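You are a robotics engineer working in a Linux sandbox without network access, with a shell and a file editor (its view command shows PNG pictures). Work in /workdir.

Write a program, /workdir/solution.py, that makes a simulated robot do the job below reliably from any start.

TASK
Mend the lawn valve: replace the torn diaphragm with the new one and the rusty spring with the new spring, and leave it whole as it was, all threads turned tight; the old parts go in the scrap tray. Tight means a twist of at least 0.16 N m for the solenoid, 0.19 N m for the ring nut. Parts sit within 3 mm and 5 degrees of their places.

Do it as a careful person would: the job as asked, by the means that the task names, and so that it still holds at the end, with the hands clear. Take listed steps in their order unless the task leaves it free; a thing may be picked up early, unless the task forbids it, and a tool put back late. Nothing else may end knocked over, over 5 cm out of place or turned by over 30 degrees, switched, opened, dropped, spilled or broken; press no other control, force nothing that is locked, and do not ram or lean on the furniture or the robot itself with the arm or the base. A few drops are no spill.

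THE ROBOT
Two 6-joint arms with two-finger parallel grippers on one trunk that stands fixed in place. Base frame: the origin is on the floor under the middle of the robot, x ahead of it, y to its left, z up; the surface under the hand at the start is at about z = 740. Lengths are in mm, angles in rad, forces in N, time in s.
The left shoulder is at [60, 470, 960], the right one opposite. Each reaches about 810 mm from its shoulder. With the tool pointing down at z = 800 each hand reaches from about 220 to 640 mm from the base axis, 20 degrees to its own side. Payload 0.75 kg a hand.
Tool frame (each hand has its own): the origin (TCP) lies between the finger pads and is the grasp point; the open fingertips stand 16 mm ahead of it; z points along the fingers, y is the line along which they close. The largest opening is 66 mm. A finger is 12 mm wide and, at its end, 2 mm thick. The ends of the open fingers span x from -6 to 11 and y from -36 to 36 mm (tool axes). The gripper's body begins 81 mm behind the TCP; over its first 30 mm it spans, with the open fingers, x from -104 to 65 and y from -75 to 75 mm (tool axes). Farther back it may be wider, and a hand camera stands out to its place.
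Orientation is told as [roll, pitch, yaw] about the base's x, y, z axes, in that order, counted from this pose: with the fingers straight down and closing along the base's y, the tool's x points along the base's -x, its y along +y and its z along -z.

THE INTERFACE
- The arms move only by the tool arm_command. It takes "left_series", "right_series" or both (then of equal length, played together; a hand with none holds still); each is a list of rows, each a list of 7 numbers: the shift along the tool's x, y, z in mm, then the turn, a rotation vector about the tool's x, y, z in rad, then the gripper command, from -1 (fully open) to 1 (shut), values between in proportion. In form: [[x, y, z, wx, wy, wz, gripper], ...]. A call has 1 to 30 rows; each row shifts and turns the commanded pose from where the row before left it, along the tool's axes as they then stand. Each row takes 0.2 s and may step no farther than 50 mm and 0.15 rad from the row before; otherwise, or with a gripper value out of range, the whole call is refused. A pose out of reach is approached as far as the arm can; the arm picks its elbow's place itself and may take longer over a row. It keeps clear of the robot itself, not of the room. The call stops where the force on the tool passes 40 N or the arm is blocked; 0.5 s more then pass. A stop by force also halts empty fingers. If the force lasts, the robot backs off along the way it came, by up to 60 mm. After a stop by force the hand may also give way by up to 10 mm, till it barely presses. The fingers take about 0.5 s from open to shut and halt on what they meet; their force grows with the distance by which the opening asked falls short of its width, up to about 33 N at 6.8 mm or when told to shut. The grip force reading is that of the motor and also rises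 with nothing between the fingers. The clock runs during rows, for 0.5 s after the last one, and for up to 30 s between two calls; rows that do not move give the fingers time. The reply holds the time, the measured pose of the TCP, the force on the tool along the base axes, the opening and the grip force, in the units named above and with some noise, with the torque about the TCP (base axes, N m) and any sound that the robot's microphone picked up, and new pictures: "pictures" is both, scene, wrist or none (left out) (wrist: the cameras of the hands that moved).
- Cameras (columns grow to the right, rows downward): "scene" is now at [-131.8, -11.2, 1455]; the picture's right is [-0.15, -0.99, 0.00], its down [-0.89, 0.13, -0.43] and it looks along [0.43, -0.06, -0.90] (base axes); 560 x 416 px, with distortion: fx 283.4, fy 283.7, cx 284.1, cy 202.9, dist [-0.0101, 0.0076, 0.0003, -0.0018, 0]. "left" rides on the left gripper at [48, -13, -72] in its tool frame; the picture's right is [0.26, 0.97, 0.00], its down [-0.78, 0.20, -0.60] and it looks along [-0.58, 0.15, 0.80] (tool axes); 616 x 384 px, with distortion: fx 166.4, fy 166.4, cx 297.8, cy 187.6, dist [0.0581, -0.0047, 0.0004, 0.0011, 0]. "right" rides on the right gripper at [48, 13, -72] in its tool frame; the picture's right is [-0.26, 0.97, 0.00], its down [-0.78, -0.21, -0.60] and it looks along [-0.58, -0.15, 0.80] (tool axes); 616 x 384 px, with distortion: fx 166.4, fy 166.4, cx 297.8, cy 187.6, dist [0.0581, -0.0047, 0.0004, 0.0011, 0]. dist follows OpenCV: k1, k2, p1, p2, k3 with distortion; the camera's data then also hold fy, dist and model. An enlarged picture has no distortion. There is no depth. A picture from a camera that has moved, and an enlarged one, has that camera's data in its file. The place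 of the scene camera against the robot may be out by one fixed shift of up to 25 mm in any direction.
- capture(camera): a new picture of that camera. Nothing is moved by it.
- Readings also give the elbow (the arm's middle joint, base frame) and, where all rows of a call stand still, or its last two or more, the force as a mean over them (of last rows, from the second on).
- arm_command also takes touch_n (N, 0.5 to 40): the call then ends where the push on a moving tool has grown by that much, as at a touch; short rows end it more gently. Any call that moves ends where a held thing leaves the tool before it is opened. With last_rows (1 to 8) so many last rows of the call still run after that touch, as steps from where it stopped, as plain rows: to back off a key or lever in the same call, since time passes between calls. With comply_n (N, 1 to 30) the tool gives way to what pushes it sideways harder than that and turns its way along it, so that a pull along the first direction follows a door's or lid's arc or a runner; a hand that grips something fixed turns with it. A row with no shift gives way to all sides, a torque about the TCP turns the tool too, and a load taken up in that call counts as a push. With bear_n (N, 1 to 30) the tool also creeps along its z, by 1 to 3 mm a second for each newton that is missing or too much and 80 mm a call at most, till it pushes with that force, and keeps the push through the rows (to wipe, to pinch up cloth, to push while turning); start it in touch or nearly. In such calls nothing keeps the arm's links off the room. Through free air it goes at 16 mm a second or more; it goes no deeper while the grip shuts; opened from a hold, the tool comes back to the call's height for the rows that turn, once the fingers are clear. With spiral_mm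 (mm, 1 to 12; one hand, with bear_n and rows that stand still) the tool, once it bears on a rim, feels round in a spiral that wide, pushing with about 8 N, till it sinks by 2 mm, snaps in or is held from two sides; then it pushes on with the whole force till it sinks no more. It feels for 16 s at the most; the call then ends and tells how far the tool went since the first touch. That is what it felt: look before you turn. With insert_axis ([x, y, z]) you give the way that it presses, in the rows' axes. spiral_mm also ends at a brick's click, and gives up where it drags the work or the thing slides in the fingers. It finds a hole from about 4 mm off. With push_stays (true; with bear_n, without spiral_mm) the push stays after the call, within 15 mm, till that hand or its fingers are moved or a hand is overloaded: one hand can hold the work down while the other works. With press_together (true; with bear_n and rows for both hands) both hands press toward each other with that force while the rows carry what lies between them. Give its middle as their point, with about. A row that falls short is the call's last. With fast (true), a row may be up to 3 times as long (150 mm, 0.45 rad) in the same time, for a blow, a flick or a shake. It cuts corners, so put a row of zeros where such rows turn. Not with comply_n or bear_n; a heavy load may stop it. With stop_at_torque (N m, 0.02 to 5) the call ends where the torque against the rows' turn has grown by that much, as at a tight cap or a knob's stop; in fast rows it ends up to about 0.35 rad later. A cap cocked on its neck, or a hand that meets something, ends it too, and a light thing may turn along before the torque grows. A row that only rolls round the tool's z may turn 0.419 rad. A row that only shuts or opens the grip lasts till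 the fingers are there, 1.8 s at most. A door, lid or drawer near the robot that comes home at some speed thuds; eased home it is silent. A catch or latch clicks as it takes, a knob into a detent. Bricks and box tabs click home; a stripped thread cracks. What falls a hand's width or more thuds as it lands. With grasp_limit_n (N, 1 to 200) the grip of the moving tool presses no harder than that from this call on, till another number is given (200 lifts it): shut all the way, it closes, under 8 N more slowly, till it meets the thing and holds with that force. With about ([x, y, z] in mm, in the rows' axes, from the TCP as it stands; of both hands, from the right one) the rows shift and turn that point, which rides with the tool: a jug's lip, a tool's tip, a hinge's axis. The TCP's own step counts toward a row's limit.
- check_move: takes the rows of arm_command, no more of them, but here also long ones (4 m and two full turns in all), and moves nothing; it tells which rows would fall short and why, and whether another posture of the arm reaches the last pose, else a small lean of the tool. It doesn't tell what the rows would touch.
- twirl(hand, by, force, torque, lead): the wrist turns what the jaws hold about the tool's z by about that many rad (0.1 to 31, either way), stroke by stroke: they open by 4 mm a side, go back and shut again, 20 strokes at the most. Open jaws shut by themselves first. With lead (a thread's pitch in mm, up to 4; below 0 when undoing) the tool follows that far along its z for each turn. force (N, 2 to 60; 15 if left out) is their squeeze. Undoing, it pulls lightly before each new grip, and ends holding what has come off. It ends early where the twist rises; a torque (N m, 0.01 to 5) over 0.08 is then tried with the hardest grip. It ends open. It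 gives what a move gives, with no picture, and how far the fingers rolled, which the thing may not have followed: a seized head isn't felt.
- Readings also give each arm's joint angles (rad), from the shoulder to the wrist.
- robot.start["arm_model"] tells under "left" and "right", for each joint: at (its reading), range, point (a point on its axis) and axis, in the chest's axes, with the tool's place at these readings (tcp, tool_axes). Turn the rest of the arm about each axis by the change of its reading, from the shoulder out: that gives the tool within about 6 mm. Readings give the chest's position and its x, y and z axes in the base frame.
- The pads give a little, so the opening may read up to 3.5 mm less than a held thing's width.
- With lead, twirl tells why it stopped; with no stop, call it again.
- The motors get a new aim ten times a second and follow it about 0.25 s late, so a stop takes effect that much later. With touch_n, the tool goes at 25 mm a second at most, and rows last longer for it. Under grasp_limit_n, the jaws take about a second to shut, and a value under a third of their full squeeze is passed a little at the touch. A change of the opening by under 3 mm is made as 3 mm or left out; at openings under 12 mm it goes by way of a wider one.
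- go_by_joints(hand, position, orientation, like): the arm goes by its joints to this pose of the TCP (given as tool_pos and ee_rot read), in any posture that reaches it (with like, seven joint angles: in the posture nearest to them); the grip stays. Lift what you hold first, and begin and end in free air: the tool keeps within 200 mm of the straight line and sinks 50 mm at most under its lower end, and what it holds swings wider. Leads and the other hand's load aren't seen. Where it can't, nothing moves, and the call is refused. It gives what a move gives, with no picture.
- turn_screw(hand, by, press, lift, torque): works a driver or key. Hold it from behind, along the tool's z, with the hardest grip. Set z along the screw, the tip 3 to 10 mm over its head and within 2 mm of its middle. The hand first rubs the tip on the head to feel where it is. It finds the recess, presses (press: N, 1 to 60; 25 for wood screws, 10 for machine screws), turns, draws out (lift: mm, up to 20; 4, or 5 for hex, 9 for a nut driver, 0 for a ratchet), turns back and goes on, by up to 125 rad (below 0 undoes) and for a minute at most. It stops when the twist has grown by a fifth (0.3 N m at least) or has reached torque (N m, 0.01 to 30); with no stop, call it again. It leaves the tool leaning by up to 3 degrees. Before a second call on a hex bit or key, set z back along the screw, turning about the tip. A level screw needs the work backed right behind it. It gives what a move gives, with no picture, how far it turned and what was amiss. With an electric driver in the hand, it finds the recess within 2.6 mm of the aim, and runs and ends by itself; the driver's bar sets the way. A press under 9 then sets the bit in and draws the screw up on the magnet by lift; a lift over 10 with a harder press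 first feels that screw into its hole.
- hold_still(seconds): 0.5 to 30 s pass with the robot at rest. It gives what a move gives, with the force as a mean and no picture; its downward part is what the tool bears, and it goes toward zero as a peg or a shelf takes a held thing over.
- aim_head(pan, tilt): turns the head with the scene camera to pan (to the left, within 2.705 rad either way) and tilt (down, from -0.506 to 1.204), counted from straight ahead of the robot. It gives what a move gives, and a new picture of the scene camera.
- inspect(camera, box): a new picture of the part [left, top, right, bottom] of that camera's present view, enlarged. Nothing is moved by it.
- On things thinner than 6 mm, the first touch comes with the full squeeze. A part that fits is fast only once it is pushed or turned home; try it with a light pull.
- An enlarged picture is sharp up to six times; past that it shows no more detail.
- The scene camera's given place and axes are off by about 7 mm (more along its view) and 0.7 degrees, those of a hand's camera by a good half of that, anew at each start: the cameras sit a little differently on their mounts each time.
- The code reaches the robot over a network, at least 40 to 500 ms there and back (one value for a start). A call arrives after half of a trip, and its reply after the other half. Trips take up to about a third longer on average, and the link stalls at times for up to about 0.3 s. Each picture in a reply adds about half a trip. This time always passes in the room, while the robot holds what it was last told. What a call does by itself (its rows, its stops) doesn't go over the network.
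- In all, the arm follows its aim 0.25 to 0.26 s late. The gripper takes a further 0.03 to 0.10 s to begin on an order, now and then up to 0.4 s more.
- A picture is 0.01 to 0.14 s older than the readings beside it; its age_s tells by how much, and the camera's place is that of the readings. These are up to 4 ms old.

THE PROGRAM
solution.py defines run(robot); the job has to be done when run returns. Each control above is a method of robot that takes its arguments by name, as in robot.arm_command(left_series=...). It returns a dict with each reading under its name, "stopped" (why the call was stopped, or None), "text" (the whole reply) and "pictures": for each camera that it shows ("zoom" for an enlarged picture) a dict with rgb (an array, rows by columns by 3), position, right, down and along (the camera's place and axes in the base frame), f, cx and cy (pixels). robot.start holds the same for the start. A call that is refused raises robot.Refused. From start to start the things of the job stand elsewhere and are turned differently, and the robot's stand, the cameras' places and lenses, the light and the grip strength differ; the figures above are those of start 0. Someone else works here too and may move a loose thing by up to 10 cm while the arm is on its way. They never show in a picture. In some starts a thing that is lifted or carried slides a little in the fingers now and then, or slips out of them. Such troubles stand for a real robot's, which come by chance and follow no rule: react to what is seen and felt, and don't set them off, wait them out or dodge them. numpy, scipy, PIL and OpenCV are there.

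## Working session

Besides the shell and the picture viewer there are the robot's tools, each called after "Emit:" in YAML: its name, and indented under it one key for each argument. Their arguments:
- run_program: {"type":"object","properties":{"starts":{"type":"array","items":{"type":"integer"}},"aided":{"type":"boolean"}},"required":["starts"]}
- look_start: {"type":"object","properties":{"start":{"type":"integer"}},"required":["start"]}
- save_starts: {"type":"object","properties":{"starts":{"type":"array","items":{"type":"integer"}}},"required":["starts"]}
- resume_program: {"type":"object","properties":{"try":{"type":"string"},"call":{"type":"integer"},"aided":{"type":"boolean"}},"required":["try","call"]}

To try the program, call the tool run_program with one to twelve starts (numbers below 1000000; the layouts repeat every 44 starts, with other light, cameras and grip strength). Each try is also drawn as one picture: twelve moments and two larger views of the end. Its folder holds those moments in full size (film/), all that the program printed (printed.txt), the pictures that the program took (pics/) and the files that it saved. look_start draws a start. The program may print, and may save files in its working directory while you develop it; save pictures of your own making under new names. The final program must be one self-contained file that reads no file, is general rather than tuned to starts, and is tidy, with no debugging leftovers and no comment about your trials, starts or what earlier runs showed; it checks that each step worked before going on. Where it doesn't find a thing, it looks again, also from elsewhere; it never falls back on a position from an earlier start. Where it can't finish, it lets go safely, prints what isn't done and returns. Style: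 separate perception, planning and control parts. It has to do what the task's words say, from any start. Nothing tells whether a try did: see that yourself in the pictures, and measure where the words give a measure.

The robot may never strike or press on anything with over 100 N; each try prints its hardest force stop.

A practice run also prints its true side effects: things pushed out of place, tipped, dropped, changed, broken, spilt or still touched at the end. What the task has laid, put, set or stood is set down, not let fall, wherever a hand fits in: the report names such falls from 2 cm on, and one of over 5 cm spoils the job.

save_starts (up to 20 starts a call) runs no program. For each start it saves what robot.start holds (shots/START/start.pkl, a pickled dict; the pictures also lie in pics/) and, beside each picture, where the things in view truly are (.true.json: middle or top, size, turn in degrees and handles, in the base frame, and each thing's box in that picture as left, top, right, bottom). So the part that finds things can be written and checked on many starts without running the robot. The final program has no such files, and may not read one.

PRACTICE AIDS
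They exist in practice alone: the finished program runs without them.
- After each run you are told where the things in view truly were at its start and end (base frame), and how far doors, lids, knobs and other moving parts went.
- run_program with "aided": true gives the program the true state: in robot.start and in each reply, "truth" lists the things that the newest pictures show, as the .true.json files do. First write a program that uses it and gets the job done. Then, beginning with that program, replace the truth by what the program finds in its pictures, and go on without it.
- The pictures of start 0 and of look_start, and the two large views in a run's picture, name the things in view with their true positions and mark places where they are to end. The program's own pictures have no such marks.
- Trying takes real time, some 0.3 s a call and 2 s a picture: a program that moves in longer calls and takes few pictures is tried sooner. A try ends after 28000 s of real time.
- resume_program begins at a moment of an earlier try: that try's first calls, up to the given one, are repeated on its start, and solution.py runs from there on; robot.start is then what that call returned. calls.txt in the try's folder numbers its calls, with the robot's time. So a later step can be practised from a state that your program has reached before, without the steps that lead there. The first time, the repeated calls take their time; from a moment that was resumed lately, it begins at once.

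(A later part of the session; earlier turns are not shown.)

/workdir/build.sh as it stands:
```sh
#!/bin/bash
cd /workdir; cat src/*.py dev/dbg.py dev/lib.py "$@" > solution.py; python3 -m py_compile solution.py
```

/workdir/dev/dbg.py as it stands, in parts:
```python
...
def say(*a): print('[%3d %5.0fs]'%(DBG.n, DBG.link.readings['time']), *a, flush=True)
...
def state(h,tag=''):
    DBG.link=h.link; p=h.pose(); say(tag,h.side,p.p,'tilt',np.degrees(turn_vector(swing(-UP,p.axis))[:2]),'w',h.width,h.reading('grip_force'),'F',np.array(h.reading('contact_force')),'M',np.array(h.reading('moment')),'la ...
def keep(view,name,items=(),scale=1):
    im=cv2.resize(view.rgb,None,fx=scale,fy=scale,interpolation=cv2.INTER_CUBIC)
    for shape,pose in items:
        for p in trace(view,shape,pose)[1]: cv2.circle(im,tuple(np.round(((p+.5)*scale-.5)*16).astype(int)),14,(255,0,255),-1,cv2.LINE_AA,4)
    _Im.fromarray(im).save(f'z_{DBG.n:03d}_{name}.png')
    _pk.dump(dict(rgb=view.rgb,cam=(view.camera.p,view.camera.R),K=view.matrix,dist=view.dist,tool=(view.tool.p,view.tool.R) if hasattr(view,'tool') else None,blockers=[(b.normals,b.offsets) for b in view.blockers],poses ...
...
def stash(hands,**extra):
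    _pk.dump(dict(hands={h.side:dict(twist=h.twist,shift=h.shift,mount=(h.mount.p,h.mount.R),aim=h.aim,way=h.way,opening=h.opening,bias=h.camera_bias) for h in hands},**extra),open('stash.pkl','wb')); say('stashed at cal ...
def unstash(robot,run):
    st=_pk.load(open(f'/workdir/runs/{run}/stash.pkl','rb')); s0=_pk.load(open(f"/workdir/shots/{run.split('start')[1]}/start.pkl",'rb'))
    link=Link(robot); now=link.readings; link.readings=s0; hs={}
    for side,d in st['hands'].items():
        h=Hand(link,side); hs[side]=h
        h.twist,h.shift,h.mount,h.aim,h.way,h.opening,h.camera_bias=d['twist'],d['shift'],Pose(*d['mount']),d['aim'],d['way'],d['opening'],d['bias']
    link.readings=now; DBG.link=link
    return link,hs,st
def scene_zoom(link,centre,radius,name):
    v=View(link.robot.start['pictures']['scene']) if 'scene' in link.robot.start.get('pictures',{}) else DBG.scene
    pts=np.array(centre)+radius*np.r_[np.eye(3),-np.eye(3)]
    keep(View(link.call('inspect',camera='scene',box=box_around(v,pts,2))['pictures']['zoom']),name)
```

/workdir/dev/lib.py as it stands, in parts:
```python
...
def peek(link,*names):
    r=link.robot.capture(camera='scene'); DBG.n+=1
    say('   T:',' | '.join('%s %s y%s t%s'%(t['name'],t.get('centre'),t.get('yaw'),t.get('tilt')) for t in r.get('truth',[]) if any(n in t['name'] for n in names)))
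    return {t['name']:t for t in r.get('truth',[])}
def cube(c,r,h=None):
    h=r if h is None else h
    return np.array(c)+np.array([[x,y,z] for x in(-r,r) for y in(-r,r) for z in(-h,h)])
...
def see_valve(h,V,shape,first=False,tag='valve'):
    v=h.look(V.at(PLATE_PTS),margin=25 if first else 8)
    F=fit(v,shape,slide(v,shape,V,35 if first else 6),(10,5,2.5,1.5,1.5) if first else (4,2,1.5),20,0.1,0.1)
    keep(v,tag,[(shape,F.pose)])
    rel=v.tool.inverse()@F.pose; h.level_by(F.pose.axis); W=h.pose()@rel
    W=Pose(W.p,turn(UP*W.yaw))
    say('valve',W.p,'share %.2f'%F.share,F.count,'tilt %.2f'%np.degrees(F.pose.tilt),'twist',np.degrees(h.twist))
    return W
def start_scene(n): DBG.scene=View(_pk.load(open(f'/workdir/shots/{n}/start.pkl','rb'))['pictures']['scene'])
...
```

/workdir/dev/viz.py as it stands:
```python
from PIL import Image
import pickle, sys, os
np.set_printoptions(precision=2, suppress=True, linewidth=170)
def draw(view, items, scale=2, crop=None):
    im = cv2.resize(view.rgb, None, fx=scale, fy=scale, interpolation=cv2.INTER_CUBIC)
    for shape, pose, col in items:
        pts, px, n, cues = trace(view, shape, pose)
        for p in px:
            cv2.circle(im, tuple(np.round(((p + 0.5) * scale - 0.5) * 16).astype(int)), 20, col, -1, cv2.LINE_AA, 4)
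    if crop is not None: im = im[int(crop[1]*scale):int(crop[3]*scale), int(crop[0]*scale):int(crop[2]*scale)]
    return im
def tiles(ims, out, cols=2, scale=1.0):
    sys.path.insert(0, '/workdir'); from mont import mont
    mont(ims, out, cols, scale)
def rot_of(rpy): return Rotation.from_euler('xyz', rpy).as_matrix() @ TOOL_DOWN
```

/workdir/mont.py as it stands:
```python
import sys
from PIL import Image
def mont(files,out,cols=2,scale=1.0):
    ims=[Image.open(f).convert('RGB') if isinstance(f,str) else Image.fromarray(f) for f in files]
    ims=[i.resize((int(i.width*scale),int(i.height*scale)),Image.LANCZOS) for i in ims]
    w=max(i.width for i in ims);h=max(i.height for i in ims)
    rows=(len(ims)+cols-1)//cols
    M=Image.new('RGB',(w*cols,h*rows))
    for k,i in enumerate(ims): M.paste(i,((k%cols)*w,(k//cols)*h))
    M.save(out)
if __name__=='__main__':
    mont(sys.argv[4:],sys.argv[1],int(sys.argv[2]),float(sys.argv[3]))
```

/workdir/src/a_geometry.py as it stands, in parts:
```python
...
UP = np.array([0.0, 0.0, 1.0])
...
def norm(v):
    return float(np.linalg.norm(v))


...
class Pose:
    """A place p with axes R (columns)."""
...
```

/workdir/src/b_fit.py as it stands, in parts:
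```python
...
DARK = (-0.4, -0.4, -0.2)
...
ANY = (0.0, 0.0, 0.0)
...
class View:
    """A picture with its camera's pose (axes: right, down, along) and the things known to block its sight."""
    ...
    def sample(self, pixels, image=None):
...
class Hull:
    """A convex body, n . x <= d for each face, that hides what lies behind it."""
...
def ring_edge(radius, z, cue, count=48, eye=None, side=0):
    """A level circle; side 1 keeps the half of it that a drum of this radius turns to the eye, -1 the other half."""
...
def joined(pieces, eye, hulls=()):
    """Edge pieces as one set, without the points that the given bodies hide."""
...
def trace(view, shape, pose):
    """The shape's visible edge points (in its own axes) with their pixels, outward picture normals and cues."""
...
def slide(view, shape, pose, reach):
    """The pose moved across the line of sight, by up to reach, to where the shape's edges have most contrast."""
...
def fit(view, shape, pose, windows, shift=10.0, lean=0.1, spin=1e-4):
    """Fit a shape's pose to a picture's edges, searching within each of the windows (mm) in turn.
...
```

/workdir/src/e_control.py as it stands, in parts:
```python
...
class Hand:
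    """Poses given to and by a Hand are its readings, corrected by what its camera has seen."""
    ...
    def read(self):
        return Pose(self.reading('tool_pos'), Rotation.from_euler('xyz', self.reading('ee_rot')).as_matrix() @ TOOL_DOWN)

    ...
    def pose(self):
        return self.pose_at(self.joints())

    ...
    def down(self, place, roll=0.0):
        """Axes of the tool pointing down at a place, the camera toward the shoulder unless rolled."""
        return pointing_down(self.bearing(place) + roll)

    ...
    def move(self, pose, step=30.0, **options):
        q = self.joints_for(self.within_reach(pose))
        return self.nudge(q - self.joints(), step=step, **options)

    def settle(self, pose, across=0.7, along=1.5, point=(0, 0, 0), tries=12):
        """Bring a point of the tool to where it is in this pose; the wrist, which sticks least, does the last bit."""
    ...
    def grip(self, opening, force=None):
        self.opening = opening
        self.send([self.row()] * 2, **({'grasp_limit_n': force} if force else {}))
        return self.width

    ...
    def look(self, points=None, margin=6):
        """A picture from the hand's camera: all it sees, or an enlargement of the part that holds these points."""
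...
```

View /workdir/view/a.png

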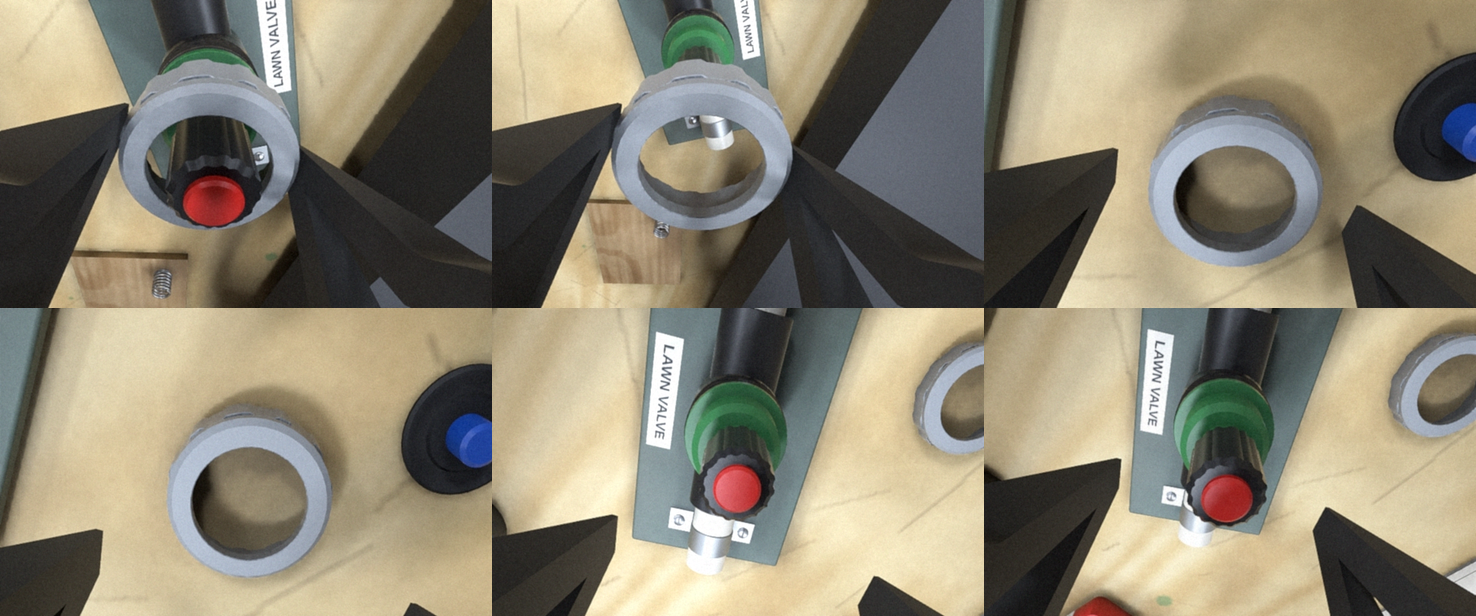

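```bash
cd /workdir && cat > dev/e8.py <<'EOF'
def run(robot):
    link,hs,st=unstash(robot,'014_start0'); h=hs['left']; V=Pose(*st['V']); start_scene(0)
    for z in (135,120): h.settle(Pose(V.p+UP*z,h.down(V.p)),0.8,2); state(h)
    h.grip(0,30); state(h,'gripped'); peek(link,'sol','bonnet')
    R=h.pose().R
    for z in (135,160,200):
        h.settle(Pose(V.p+UP*z,R),1.5,4); state(h,'up'); peek(link,'bonnet','rusty','torn')
        keep(h.look(cube(h.pose().p-UP*30,30,30),2),'bon')
    scene_zoom(link,V.p+UP*120,80,'s')
    P=np.array([450,290,V.p[2]])
    h.move(Pose(P+UP*200,h.down(P))); h.move(Pose(P+UP*90,h.down(P))); scene_zoom(link,P+UP*60,60,'s')
    for z in (70,62,58,54,50):
        h.move(Pose(P+UP*z,h.down(P)),step=10); state(h,f'down {z}')
    peek(link,'bonnet')
    h.grip(66); state(h,'open'); peek(link,'bonnet')
    for z in (100,140):
        h.move(Pose(P+UP*z,h.down(P))); keep(h.look(cube(P+UP*36,28,38),2),'bon_t')
    h.move(Pose(P+UP*200,h.down(P))); h.move(Pose(V.p+UP*200,h.down(V.p)))
    V=see_valve(h,V,valve_body); keep(h.look(cube(V.p+UP*65,30,20),2),'in')
    h.settle(Pose(V.p+UP*140,h.down(V.p)),1.0,3); V=see_valve(h,V,valve_body); keep(h.look(cube(V.p+UP*65,30,20),2),'in')
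    h.settle(Pose(V.p+UP*110,h.down(V.p)),1.0,3); keep(h.look(cube(V.p+UP*65,30,20),2),'in')
    for t in peek(link,'rusty','torn').values(): say(t)
    stash(hs.values(),V=(V.p,V.R),P=st['P'],B=P)
EOF
./build.sh dev/e8.py; tail -1 runs/014_start0/calls.txt; cat > dev/an7.py <<'EOF'
import pickle,numpy as np,sys
np.set_printoptions(precision=2, suppress=True, linewidth=170)
L=[d for f in sys.argv[1:] for d in pickle.load(open(f,'rb')) if d['ok']]
tau=np.array([d['J'].T@np.r_[np.array(d['F'])/1000,d['M']] for d in L]); lag=np.array([d['aim']-d['q'] for d in L])
for j in range(6):
    A=np.c_[lag[:,j],np.ones(len(L))]; c=np.linalg.lstsq(A,-tau[:,j],rcond=None)[0]
    print(j,'K',c[0].round(2),'zero at mrad',(-c[1]/c[0]*1000).round(1),'res',np.std(A@c+tau[:,j]).round(3),'tau range',tau[:,j].min().round(2),tau[:,j].max().round(2))
EOF
python3 dev/an7.py runs/014_start0/log.pkl
```

```text
172 262.5 s inspect
0 K 53.91 zero at mrad -0.6 res 0.287 tau range -0.72 0.65
1 K 72.78 zero at mrad -9.6 res 1.39 tau range -7.34 2.39
2 K 74.77 zero at mrad 1.2 res 1.438 tau range -2.95 2.76
3 K -8.26 zero at mrad -1.7 res 0.128 tau range -0.44 0.32
4 K -0.85 zero at mrad 5.6 res 1.187 tau range -2.53 2.28
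5 K 8.03 zero at mrad -6.4 res 0.039 tau range -0.11 0.11
```

Emit:
resume_program:
  try: "014_start0"
  call: 172
  aided: true

```text
start 0: the program ran to its end; ended at 338 s after 61 calls; force stops 0; side effects: none; picture: runs/015_start0/film.png
truly, at the start (base frame, mm): lawn valve body middle [305.0, -13.0, 775.0], turned -59.0 degrees; new diaphragm middle [427.0, 162.0, 750.0], turned 12.0 degrees; new spring middle [284.0, 215.0, 760.0], turned -118.0 degrees; valve bonnet middle [305.0, -13.0, 823.0], turned -59.0 degrees; solenoid middle [305.0, -13.0, 856.0], turned -59.0 degrees; ring nut middle [305.0, -13.0, 810.0], turned -59.0 degrees; scrap top [379.0, -317.0, 744.0], turned -100.0 degrees; scrap tray middle [379.0, -317.0, 754.0], turned -100.0 degrees; diffuser middle [210.0, -200.0, 752.0], turned -79.0 degrees; valve spares board middle [304.0, 281.0, 744.0], turned -77.0 degrees; leaflet middle [667.0, -93.0, 873.0], turned -90.0 degrees; diffuser middle [410.0, -520.0, 752.0], turned -4.0 degrees
truly, at the end (base frame, mm): lawn valve body middle [302.0, -12.0, 775.0], turned -60.0 degrees; new diaphragm middle [427.0, 162.0, 750.0], turned 12.0 degrees; new spring middle [284.0, 215.0, 760.0], turned -118.0 degrees; valve bonnet middle [451.0, 290.0, 759.0], turned -22.0 degrees; solenoid middle [451.0, 290.0, 792.0], turned -22.0 degrees; ring nut middle [402.0, 87.0, 750.0], turned 65.0 degrees; torn diaphragm middle [302.0, -12.0, 810.0], turned -60.0 degrees; rusty spring middle [302.0, -12.0, 816.0], turned -60.0 degrees; scrap top [379.0, -317.0, 744.0], turned -100.0 degrees; diffuser middle [210.0, -200.0, 752.0], turned -79.0 degrees; scrap tray middle [379.0, -317.0, 754.0], turned -100.0 degrees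; diffuser middle [410.0, -520.0, 752.0], turned -4.0 degrees; valve spares board middle [304.0, 281.0, 744.0], turned -77.0 degrees; carbon mini cartridge middle [530.0, -560.0, 783.0], turned 10.0 degrees; leaflet middle [667.0, -93.0, 873.0], turned -90.0 degrees
6 0.04
[ 44   315s]    T: valve bonnet [451.0, 290.0, 759.0] y-22.0 t0
[ 51   325s] valve [305.74 -14.51 738.2 ] share 1.00 99 tilt 0.10 twist [ 5.58 -0.26]
[ 55   330s] valve [305.94 -13.99 738.26] share 1.00 93 tilt 0.11 twist [ 5.47 -0.24]
[ 61   336s]    T: torn diaphragm [302.0, -12.0, 810.0] y-60.0 t0 | rusty spring [302.0, -12.0, 816.0] y-60.0 t0
[ 61   336s] {'name': 'lawn valve body', 'centre': [302.0, -12.0, 775.0], 'size': [200.0, 110.0, 70.0], 'yaw': -60.0, 'tilt': 0, 'foot_top_z': [740.0, 810.0]}
[ 61   336s] {'name': 'new diaphragm', 'centre': [427.0, 162.0, 750.0], 'size': [44.0, 44.0, 19.0], 'yaw': 12.0, 'tilt': 0, 'foot_top_z': [740.0, 759.0]}
[ 61   336s] {'name': 'new spring', 'centre': [284.0, 215.0, 760.0], 'size': [20.0, 19.0, 23.0], 'yaw': -118.0, 'tilt': 0, 'foot_top_z': [749.0, 772.0]}
[ 61   336s] {'name': 'valve bonnet', 'centre': [451.0, 290.0, 759.0], 'size': [49.0, 49.0, 38.0], 'yaw': -22.0, 'tilt': 0, 'foot_top_z': [740.0, 778.0]}
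[ 61   336s] {'name': 'solenoid', 'centre': [451.0, 290.0, 792.0], 'size': [28.0, 28.0, 43.0], 'yaw': -22.0, 'tilt': 0, 'foot_top_z': [770.0, 813.0]}
[ 61   336s] {'name': 'ring nut', 'centre': [402.0, 87.0, 750.0], 'size': [60.0, 60.0, 20.0], 'yaw': 65.0, 'tilt': 0, 'foot_top_z': [740.0, 760.0]}
[ 61   336s] {'name': 'torn diaphragm', 'centre': [302.0, -12.0, 810.0], 'size': [44.0, 44.0, 19.0], 'yaw': -60.0, 'tilt': 0, 'foot_top_z': [800.0, 819.0]}
[ 61   336s] {'name': 'rusty spring', 'centre': [302.0, -12.0, 816.0], 'size': [20.0, 19.0, 23.0], 'yaw': -60.0, 'tilt': 0, 'foot_top_z': [804.0, 827.0]}
[ 61   336s] {'name': 'scrap', 'top': [379.0, -317.0, 744.0], 'size': [144.0, 104.0], 'yaw': -100.0}
[ 61   336s] {'name': 'diffuser', 'centre': [410.0, -520.0, 752.0], 'size': [51.0, 51.0, 24.0], 'yaw': -4.0, 'tilt': 0, 'foot_top_z': [740.0, 764.0]}
[ 61   336s] {'name': 'scrap tray', 'centre': [379.0, -317.0, 754.0], 'size': [150.0, 110.0, 28.0], 'yaw': -100.0, 'tilt': 0, 'foot_top_z': [740.0, 768.0]}
[ 61   336s] {'name': 'valve spares board', 'centre': [304.0, 281.0, 744.0], 'size': [170.0, 120.0, 9.0], 'yaw': -77.0, 'tilt': 0, 'foot_top_z': [740.0, 749.0]}
[ 61   336s] {'name': 'carbon mini cartridge', 'centre': [530.0, -560.0, 783.0], 'size': [38.0, 38.0, 86.0], 'yaw': 10.0, 'tilt': 0, 'foot_top_z': [740.0, 826.0]}
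[ 61   336s] {'name': 'leaflet', 'centre': [667.0, -93.0, 873.0], 'size': [420.0, 193.0, 265.0], 'yaw': -90.0, 'tilt': 0, 'foot_top_z': [740.0, 1005.0]}
[ 61   336s] stashed at call 61
```

```bash
cd /workdir; cut -c1-250 runs/015_start0/printed.txt | head -12; python3 mont.py view/a.png 3 0.8 runs/015_start0/z_*bon*.png runs/015_start0/z_*_s.png runs/015_start0/z_*in.png; ls runs/015_start0/*.png
```

```text
[  6   270s]  left [305.8 -14.1 874.6] tilt [0.11 0.36] w 66.0 0.0 F [-1.   1.4 -0.4] M [-0.06 -0.11  0.01] lag [  0  -1   5   5   0 -12] q6 0.03
[ 16   282s]  left [306.1 -14.3 857.9] tilt [-0.05  0.09] w 66.0 0.1 F [-1.1 -0.4  1.1] M [-0.05 -0.08  0.02] lag [-1 -1  2  6  6 -8] q6 0.03
[ 17   283s] gripped left [305.1 -13.2 858.2] tilt [0.31 0.53] w 26.6 33.1 F [-4.   8.   0.5] M [-0.16 -0.09  0.  ] lag [ 0 -2  6  2 -5 -7] q6 0.03
[ 18   283s]    T: valve bonnet [302.0, -11.0, 823.0] y-60.0 t0 | solenoid [302.0, -11.0, 856.0] y-60.0 t0
[ 20   287s] up left [305.6 -14.  874.5] tilt [0.39 0.64] w 26.6 33.0 F [ 1.   0.  -4.1] M [-0.05 -0.01  0.01] lag [  0 -29  -2   1  -3  -6] q6 0.03
[ 21   287s]    T: valve bonnet [302.0, -12.0, 840.0] y-60.0 t0 | torn diaphragm [302.0, -12.0, 810.0] y-60.0 t0
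[ 23   290s] up left [305.6 -14.2 896.6] tilt [0.07 0.41] w 26.6 33.0 F [ 0.8 -1.6 -4.7] M [-0.07 -0.01  0.07] lag [ -1 -25 -14   2   9  -7] q6 0.03
[ 24   290s]    T: valve bonnet [302.0, -12.0, 862.0] y-60.0 t0 | torn diaphragm [302.0, -12.0, 810.0] y-60.0 t0 | rusty spring [302.0, -12.0, 816.0] y-60.0 t0
[ 30   298s] up left [305.8 -13.  938.6] tilt [0.41 0.32] w 26.6 33.1 F [  5.  -10.6  -0.4] M [-0.04 -0.07  0.05] lag [ -1 -18  -1   5   8  -5] q6 0.03
[ 31   298s]    T: valve bonnet [303.0, -10.0, 904.0] y-60.0 t0 | torn diaphragm [302.0, -12.0, 810.0] y-60.0 t0 | rusty spring [302.0, -12.0, 816.0] y-60.0 t0
[ 37   308s] down 70 left [449.8 289.5 807.1] tilt [-0.15  0.2 ] w 26.6 33.1 F [-0.8 -0.6  0.9] M [-0.05 -0.03 -0.08] lag [ -4   4  -3 -21   6  10] q6 0.03
[ 38   309s] down 62 left [450.3 289.5 799.8] tilt [-0.15 -0.11] w 26.6 32.7 F [ 0.4 -0.8  1.9] M [ 0.06  0.07 -0.08] lag [ -4   4  -3 -23   9  15] q6 0.03
runs/015_start0/film.png
runs/015_start0/z_022_bon.png
runs/015_start0/z_025_bon.png
runs/015_start0/z_032_bon.png
runs/015_start0/z_033_s.png
runs/015_start0/z_036_s.png
runs/015_start0/z_046_bon_t.png
runs/015_start0/z_048_bon_t.png
runs/015_start0/z_051_valve.png
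runs/015_start0/z_052_in.png
runs/015_start0/z_055_valve.png
runs/015_start0/z_056_in.png
runs/015_start0/z_060_in.png
```

View /workdir/view/a.png

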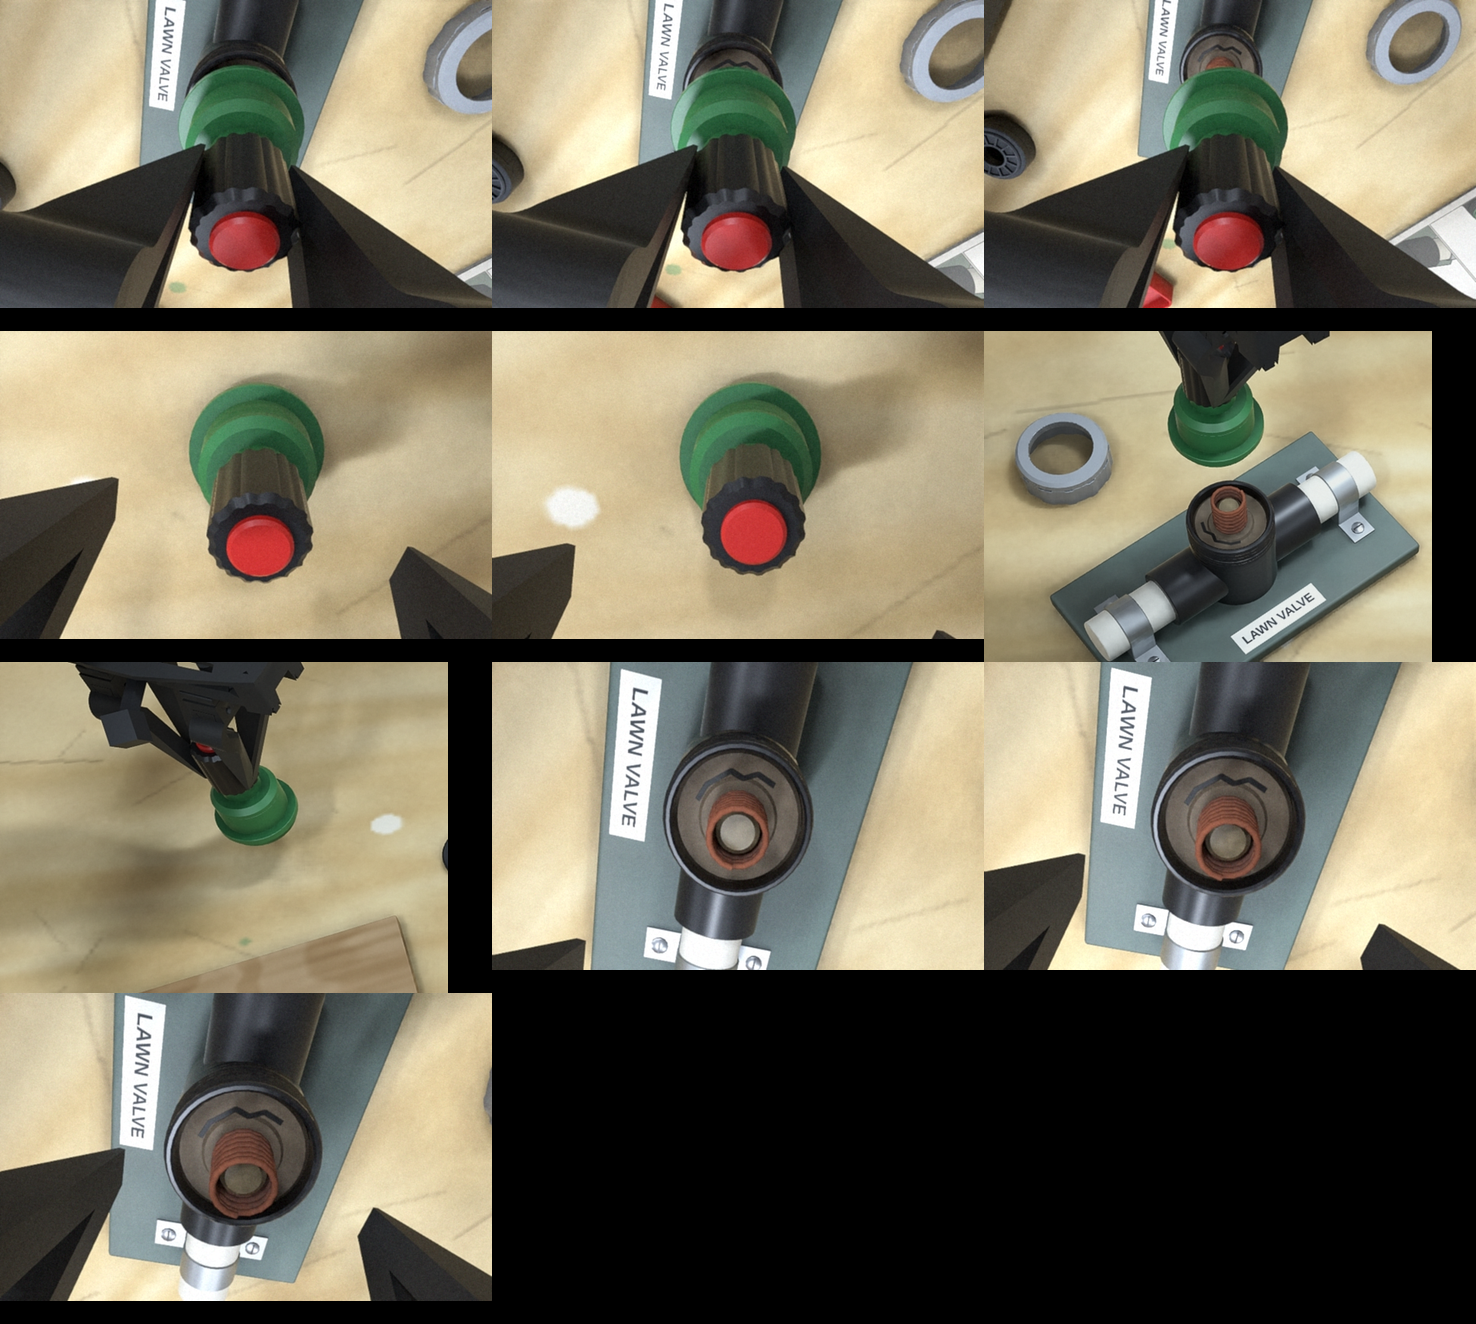

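```bash
cd /workdir && cat > dev/e9.py <<'EOF'
def run(robot):
    link,hs,st=unstash(robot,'015_start0'); h=hs['left']; V=Pose(*st['V']); start_scene(0)
    for name,zg,op,P,z0 in (('rusty',88,34,np.array([350,150,V.p[2]]),64),('torn',83,28,np.array([230,110,V.p[2]]),60)):
        h.grip(op); h.settle(Pose(V.p+UP*110,h.down(V.p)),1.0,3); keep(h.look(cube(V.p+UP*65,30,20),2),name+'_in')
        for z in (zg+10,zg): h.settle(Pose(V.p+UP*z,h.down(V.p)),0.8,2); state(h)
        h.grip(0,12); state(h,'gripped'); peek(link,name)
        R=h.pose().R
        for z in (zg+20,zg+60):
            h.move(Pose(V.p+UP*z,R)); state(h,'up'); peek(link,'rusty','torn')
        keep(h.look(cube(h.pose().p-UP*12,24,14),2),name+'_held')
        h.move(Pose(P+UP*140,h.down(P))); h.move(Pose(P+UP*(zg-z0+20),h.down(P)))
        for z in (8,3,-2):
            h.move(Pose(P+UP*(zg-z0+z),h.down(P)),step=10); state(h,f'down {z}')
        peek(link,name)
        h.grip(40); state(h,'open'); peek(link,name)
        for z in (70,120):
            h.move(Pose(P+UP*z,h.down(P))); keep(h.look(cube(P+UP*10,24,12),2),name+'_t')
        h.move(Pose(V.p+UP*140,h.down(V.p)))
    h.grip(66); V=see_valve(h,V,valve_body); keep(h.look(cube(V.p+UP*65,30,20),2),'empty')
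    h.settle(Pose(V.p+UP*110,h.down(V.p)),1.0,3); keep(h.look(cube(V.p+UP*65,30,20),2),'empty')
    for name,P in (('spr',np.array([288,213,747.])),('dia',np.array([430,160,738.]))):
        for z in (120,60):
            h.move(Pose(P+UP*z,h.down(P))); keep(h.look(cube(P+UP*10,24,12),2),name+'_t')
        h.move(Pose(P+UP*120,h.down(P)))
    stash(hs.values(),V=(V.p,V.R),P=st['P'],B=st['B'])
EOF
./build.sh dev/e9.py; tail -1 runs/015_start0/calls.txt
```

```text
233 337.4 s capture
```

Emit:
resume_program:
  try: "015_start0"
  call: 233
  aided: true

```text
start 0: the program ran to its end; ended at 451 s after 90 calls; force stops 0; side effects: none; picture: runs/016_start0/film.png
truly, at the start (base frame, mm): lawn valve body middle [305.0, -13.0, 775.0], turned -59.0 degrees; new diaphragm middle [427.0, 162.0, 750.0], turned 12.0 degrees; new spring middle [284.0, 215.0, 760.0], turned -118.0 degrees; valve bonnet middle [305.0, -13.0, 823.0], turned -59.0 degrees; solenoid middle [305.0, -13.0, 856.0], turned -59.0 degrees; ring nut middle [305.0, -13.0, 810.0], turned -59.0 degrees; scrap top [379.0, -317.0, 744.0], turned -100.0 degrees; scrap tray middle [379.0, -317.0, 754.0], turned -100.0 degrees; diffuser middle [210.0, -200.0, 752.0], turned -79.0 degrees; valve spares board middle [304.0, 281.0, 744.0], turned -77.0 degrees; leaflet middle [667.0, -93.0, 873.0], turned -90.0 degrees; diffuser middle [410.0, -520.0, 752.0], turned -4.0 degrees
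truly, at the end (base frame, mm): lawn valve body middle [302.0, -12.0, 775.0], turned -60.0 degrees; new diaphragm middle [427.0, 162.0, 750.0], turned 12.0 degrees; new spring middle [284.0, 215.0, 760.0], turned -118.0 degrees; valve bonnet middle [451.0, 290.0, 759.0], turned -22.0 degrees; solenoid middle [451.0, 290.0, 792.0], turned -22.0 degrees; ring nut middle [402.0, 87.0, 750.0], turned 65.0 degrees; torn diaphragm middle [230.0, 109.0, 750.0], turned -60.0 degrees; rusty spring middle [348.0, 149.0, 751.0], turned -49.0 degrees; scrap top [379.0, -317.0, 744.0], turned -100.0 degrees; valve spares board middle [304.0, 281.0, 744.0], turned -77.0 degrees; scrap tray middle [379.0, -317.0, 754.0], turned -100.0 degrees; diffuser middle [410.0, -520.0, 752.0], turned -4.0 degrees; diffuser middle [210.0, -200.0, 752.0], turned -79.0 degrees; orange lead middle [722.0, 312.0, 752.0]; leaflet middle [667.0, -93.0, 873.0], turned -90.0 degrees; carbon mini cartridge middle [530.0, -560.0, 783.0], turned 10.0 degrees
M [ 0.08  0.07 -0.03] lag [-4  7  3 -8  4 -2] q6 0.04
[ 22   365s] down 3 left [350.4 150.1 765.5] tilt [ 0.1  -0.11] w 18.9 10.4 F [0.  0.9 2.7] M [-0.01  0.    0.03] lag [ -3   7   4   1   3 -18] q6 0.04
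[ 23   366s] down -2 left [349.1 148.7 761.3] tilt [-0.24  0.23] w 18.9 10.2 F [ 0.1 -0.1  5.6] M [0.15 0.02 0.11] lag [-3  9  5 -7  0 -9] q6 0.02
[ 24   366s]    T: rusty spring [348.0, 149.0, 752.0] y-49.0 t1
[ 25   369s] open left [348.9 148.7 759.9] tilt [-0.44  0.1 ] w 39.8 0.0 F [ 0.1 -0.6  1.7] M [0.08 0.03 0.05] lag [-3  8  0 -8 10 -7] q6 0.02
[ 26   369s]    T: rusty spring [348.0, 149.0, 751.0] y-49.0 t0
[ 47   396s]  left [306.  -14.4 830.6] tilt [-0.02  0.43] w 27.9 0.1 F [-3.3  6.7  1.2] M [-0.03 -0.09 -0.08] lag [-3 -3  4  3  0 -3] q6 0.04
[ 51   402s]  left [305.2 -14.1 820.6] tilt [ 0.04 -0.24] w 27.9 0.0 F [ 1.2 -1.2  1.7] M [0.03 0.1  0.08] lag [ 1 -2 12 -6 -1 -5] q6 0.03
[ 52   404s] gripped left [305.4 -12.7 819.1] tilt [ 0.57 -0.43] w 11.4 11.7 F [-1.1  3.4  1.5] M [-0.05 -0.12 -0.01] lag [ 0 -5 12  1 -5 -7] q6 0.03
[ 53   404s]    T: torn diaphragm [303.0, -11.0, 810.0] y-60.0 t0
[ 54   406s] up left [305.7 -13.  838.8] tilt [ 1.05 -0.22] w 11.2 11.0 F [ 1.   0.1 -3.3] M [-0.08  0.03  0.08] lag [  0 -34   7   1  -5  -5] q6 0.03
[ 55   406s]    T: torn diaphragm [303.0, -12.0, 830.0] y-59.0 t4 | rusty spring [348.0, 149.0, 751.0] y-49.0 t0
[ 56   408s] up left [306.  -13.5 881.3] tilt [ 0.52 -0.46] w 11.2 11.0 F [ 0.  -1.1 -3.2] M [-0.02 -0.05 -0.06] lag [ -1 -31   2   1  -2   3] q6 0.03
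[ 57   408s]    T: torn diaphragm [304.0, -12.0, 872.0] y-59.0 t4 | rusty spring [348.0, 149.0, 751.0] y-49.0 t0
[ 61   415s] down 8 left [229.9 111.3 768.7] tilt [0.45 0.58] w 11.2 11.2 F [-2.4  5.3  2.6] M [ 0.12 -0.02  0.  ] lag [-5  6 -4 -2 -3 -7] q6 0.02
[ 62   416s] down 3 left [231.6 109.3 766. ] tilt [-0.09 -0.02] w 11.2 10.6 F [-0.2  0.6  2.4] M [ 0.04  0.07 -0.05] lag [ 4  8  9 -7 -8  5] q6 0.03
[ 63   417s] down -2 left [231.7 109.4 764.9] tilt [-0.08 -0.03] w 11.2 11.1 F [-0.2  0.9  2.8] M [ 0.03  0.07 -0.01] lag [  7  20  13  -7 -23   8] q6 0.03
[ 64   417s]    T: torn diaphragm [230.0, 109.0, 755.0] y-60.0 t5
[ 65   420s] open left [232.2 108.6 764.8] tilt [-0.32 -0.21] w 40.3 0.1 F [0.  0.3 2.3] M [-0.08  0.03 -0.05] lag [  7  20  13  -5 -17   7] q6 0.03
[ 66   420s]    T: torn diaphragm [230.0, 109.0, 750.0] y-60.0 t0
[ 73   428s] valve [305.76 -14.12 737.83] share 1.00 87 tilt 0.12 twist [ 5.59 -0.25]
[ 90   451s] stashed at call 90
```

```bash
cd /workdir; cut -c1-190 runs/016_start0/printed.txt | head -40; python3 mont.py view/a.png 4 0.65 $(ls runs/016_start0/z_*.png | grep -v valve); ls runs/016_start0/*.png | xargs -n1 basename | tr '\n' ' '
```

```text
[  9   348s]  left [306.  -13.9 835.6] tilt [ 0.1 -0. ] w 33.7 0.0 F [-1.8  3.9  1.5] M [0.05 0.01 0.1 ] lag [-5 -2  2 -2  0 -8] q6 0.04
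[ 11   351s]  left [306.6 -14.  827.4] tilt [-0.08 -0.2 ] w 33.7 0.0 F [-0.3 -0.7  2. ] M [0.04 0.1  0.1 ] lag [ -4   0  15   0  -6 -15] q6 0.03
[ 12   353s] gripped left [306.3 -12.8 823.4] tilt [ 0.1  -0.19] w 18.9 9.6 F [ 0.9 -3.1  1.3] M [ 0.06 -0.03  0.03] lag [ -4  -3   7   1   3 -14] q6 0.03
[ 13   353s]    T: rusty spring [304.0, -11.0, 815.0] y-64.0 t0
[ 14   356s] up left [305.5 -11.8 844.3] tilt [ 0.46 -0.05] w 18.9 10.2 F [ 0.8 -0.6 -4. ] M [-0.09  0.02 -0.07] lag [  2 -24 -11   1  10  -8] q6 0.03
[ 15   356s]    T: torn diaphragm [302.0, -11.0, 810.0] y-62.0 t0 | rusty spring [303.0, -10.0, 837.0] y-63.0 t0
[ 16   358s] up left [306.4 -13.2 887.1] tilt [ 0.4  -0.18] w 18.9 10.2 F [ 0.8  0.2 -3.5] M [-0.08  0.02  0.08] lag [  3 -25  -6   3   1 -14] q6 0.03
[ 17   358s]    T: torn diaphragm [302.0, -11.0, 810.0] y-62.0 t0 | rusty spring [304.0, -11.0, 880.0] y-64.0 t0
[ 21   364s] down 8 left [350.3 150.1 769.6] tilt [ 0.16 -0.07] w 18.9 9.0 F [ 1.1 -1.2  3. ] M [ 0.08  0.07 -0.03] lag [-4  7  3 -8  4 -2] q6 0.04
[ 22   365s] down 3 left [350.4 150.1 765.5] tilt [ 0.1  -0.11] w 18.9 10.4 F [0.  0.9 2.7] M [-0.01  0.    0.03] lag [ -3   7   4   1   3 -18] q6 0.04
[ 23   366s] down -2 left [349.1 148.7 761.3] tilt [-0.24  0.23] w 18.9 10.2 F [ 0.1 -0.1  5.6] M [0.15 0.02 0.11] lag [-3  9  5 -7  0 -9] q6 0.02
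[ 24   366s]    T: rusty spring [348.0, 149.0, 752.0] y-49.0 t1
[ 25   369s] open left [348.9 148.7 759.9] tilt [-0.44  0.1 ] w 39.8 0.0 F [ 0.1 -0.6  1.7] M [0.08 0.03 0.05] lag [-3  8  0 -8 10 -7] q6 0.02
[ 26   369s]    T: rusty spring [348.0, 149.0, 751.0] y-49.0 t0
[ 47   396s]  left [306.  -14.4 830.6] tilt [-0.02  0.43] w 27.9 0.1 F [-3.3  6.7  1.2] M [-0.03 -0.09 -0.08] lag [-3 -3  4  3  0 -3] q6 0.04
[ 51   402s]  left [305.2 -14.1 820.6] tilt [ 0.04 -0.24] w 27.9 0.0 F [ 1.2 -1.2  1.7] M [0.03 0.1  0.08] lag [ 1 -2 12 -6 -1 -5] q6 0.03
[ 52   404s] gripped left [305.4 -12.7 819.1] tilt [ 0.57 -0.43] w 11.4 11.7 F [-1.1  3.4  1.5] M [-0.05 -0.12 -0.01] lag [ 0 -5 12  1 -5 -7] q6 0.03
[ 53   404s]    T: torn diaphragm [303.0, -11.0, 810.0] y-60.0 t0
[ 54   406s] up left [305.7 -13.  838.8] tilt [ 1.05 -0.22] w 11.2 11.0 F [ 1.   0.1 -3.3] M [-0.08  0.03  0.08] lag [  0 -34   7   1  -5  -5] q6 0.03
[ 55   406s]    T: torn diaphragm [303.0, -12.0, 830.0] y-59.0 t4 | rusty spring [348.0, 149.0, 751.0] y-49.0 t0
[ 56   408s] up left [306.  -13.5 881.3] tilt [ 0.52 -0.46] w 11.2 11.0 F [ 0.  -1.1 -3.2] M [-0.02 -0.05 -0.06] lag [ -1 -31   2   1  -2   3] q6 0.03
[ 57   408s]    T: torn diaphragm [304.0, -12.0, 872.0] y-59.0 t4 | rusty spring [348.0, 149.0, 751.0] y-49.0 t0
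[ 61   415s] down 8 left [229.9 111.3 768.7] tilt [0.45 0.58] w 11.2 11.2 F [-2.4  5.3  2.6] M [ 0.12 -0.02  0.  ] lag [-5  6 -4 -2 -3 -7] q6 0.02
[ 62   416s] down 3 left [231.6 109.3 766. ] tilt [-0.09 -0.02] w 11.2 10.6 F [-0.2  0.6  2.4] M [ 0.04  0.07 -0.05] lag [ 4  8  9 -7 -8  5] q6 0.03
[ 63   417s] down -2 left [231.7 109.4 764.9] tilt [-0.08 -0.03] w 11.2 11.1 F [-0.2  0.9  2.8] M [ 0.03  0.07 -0.01] lag [  7  20  13  -7 -23   8] q6 0.03
[ 64   417s]    T: torn diaphragm [230.0, 109.0, 755.0] y-60.0 t5
[ 65   420s] open left [232.2 108.6 764.8] tilt [-0.32 -0.21] w 40.3 0.1 F [0.  0.3 2.3] M [-0.08  0.03 -0.05] lag [  7  20  13  -5 -17   7] q6 0.03
[ 66   420s]    T: torn diaphragm [230.0, 109.0, 750.0] y-60.0 t0
[ 73   428s] valve [305.76 -14.12 737.83] share 1.00 87 tilt 0.12 twist [ 5.59 -0.25]
[ 90   451s] stashed at call 90
film.png z_002_rusty_in.png z_018_rusty_held.png z_028_rusty_t.png z_030_rusty_t.png z_035_torn_in.png z_058_torn_held.png z_068_torn_t.png z_070_torn_t.png z_073_valve.png z_074_empty.png z_080_empty.png z_082_spr_t.png z_084_spr_t.png z_087_dia_t.png z_089_dia_t.png 
```

View /workdir/view/a.png

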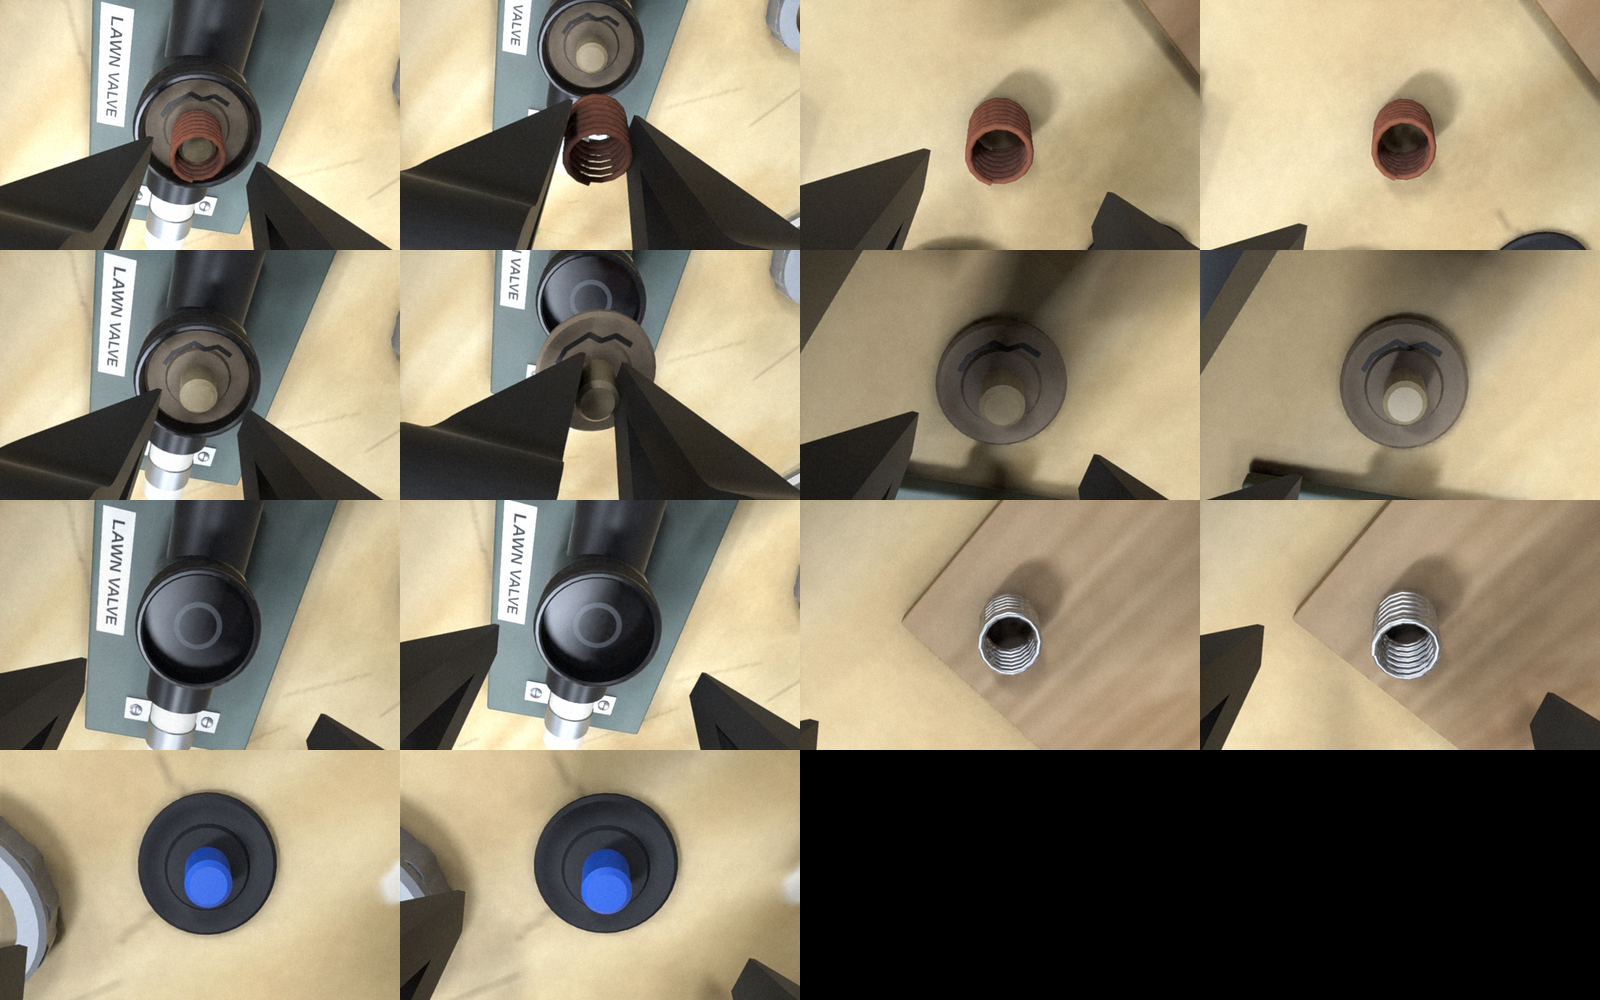

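```bash
cd /workdir
cat > dev/off.py <<'EOF'
import glob,pickle,sys,os
exec(''.join(open(f).read() for f in sorted(glob.glob('/workdir/src/*.py'))))
exec(open('/workdir/dev/viz.py').read())
def load(f):
    if not os.path.exists(f): f=glob.glob('/workdir/runs/'+f+'*.pkl')[0]
    d=pickle.load(open(f,'rb')); K=d['K']
    v=View(dict(rgb=d['rgb'],f=K[0,0],fy=K[1,1],cx=K[0,2],cy=K[1,2],dist=d['dist']),Pose(*d['cam']))
    v.blockers=[Hull(*b) for b in d['blockers']]; v.tool=Pose(*d['tool']) if d['tool'] else None; v.poses=[Pose(*p) for p in d['poses']]
    return v
def ring_scan(views,poses,rs,zs,top=12,side=0):
    S=np.zeros((len(rs),len(zs)))
    for v,P in zip(views,poses):
        for i,r in enumerate(rs):
            for j,z in enumerate(zs):
                pts,px,n,c=trace(v,lambda eye: ring_edge(r,z,ANY,72,eye,side),P)
                if len(px)<8: continue
                d=np.linalg.norm(v.sample(px+0.8*n)-v.sample(px-0.8*n),axis=1); S[i,j]+=np.mean(np.tanh(d/25))/len(views)
    from scipy.ndimage import maximum_filter
    pk=np.argwhere((S==maximum_filter(S,5))); pk=sorted(pk,key=lambda k:-S[tuple(k)])[:top]
    return [(round(float(rs[i]),2),round(float(zs[j]),2),round(float(S[i,j]),2)) for i,j in pk]
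EOF
cat > dev/an8.py <<'EOF'
exec(open('/workdir/dev/off.py').read())
def prep(files,shape,guess,lean=0.003):
    vs=[load(f) for f in files]; ps=[]
    for v in vs:
        P=Pose(guess); F=fit(v,shape,slide(v,shape,P,12),(3,1.5,0.8,0.5),(10,10,3),lean); ps.append(F.pose); print('  ',F.pose.p,F.share)
    return vs,ps
dia=lambda eye: joined([ring_edge(22,0,DARK,48,eye,1),ring_edge(22,2,DARK,48,eye,-1)],eye)
vs,ps=prep(['016_start0/z_087','016_start0/z_089'],dia,[430,160,738])
for s in (0,1,-1): print('dia',s,ring_scan(vs,ps,np.arange(3,23,.2),np.arange(-1,21,.5),7,s))
tiles([draw(v,[(dia,p,(255,0,255))],2,(150,40,470,320)) for v,p in zip(vs,ps)],'view/a.png',2)
EOF
python3 dev/an8.py
```

```text
   [430.57 160.64 737.03] 1.0
   [429.36 160.24 737.5 ] 1.0
dia 0 [(22.2, 1.5, 0.99), (7.2, 17.0, 0.95), (13.6, 2.0, 0.67), (12.6, 3.0, 0.63), (21.0, 4.5, 0.61), (7.2, 3.5, 0.59), (5.6, 18.5, 0.58)]
dia 1 [(22.0, 0.0, 0.99), (7.2, 17.0, 0.93), (7.2, 3.5, 0.91), (13.6, 1.5, 0.65), (12.6, 3.0, 0.57), (5.6, 18.5, 0.54), (20.6, 2.5, 0.38)]
dia -1 [(22.0, 2.0, 1.0), (7.2, 16.5, 0.98), (13.6, 2.0, 0.7), (12.6, 3.0, 0.67), (12.4, 5.5, 0.58), (13.8, -0.5, 0.57), (7.4, 3.5, 0.34)]
```

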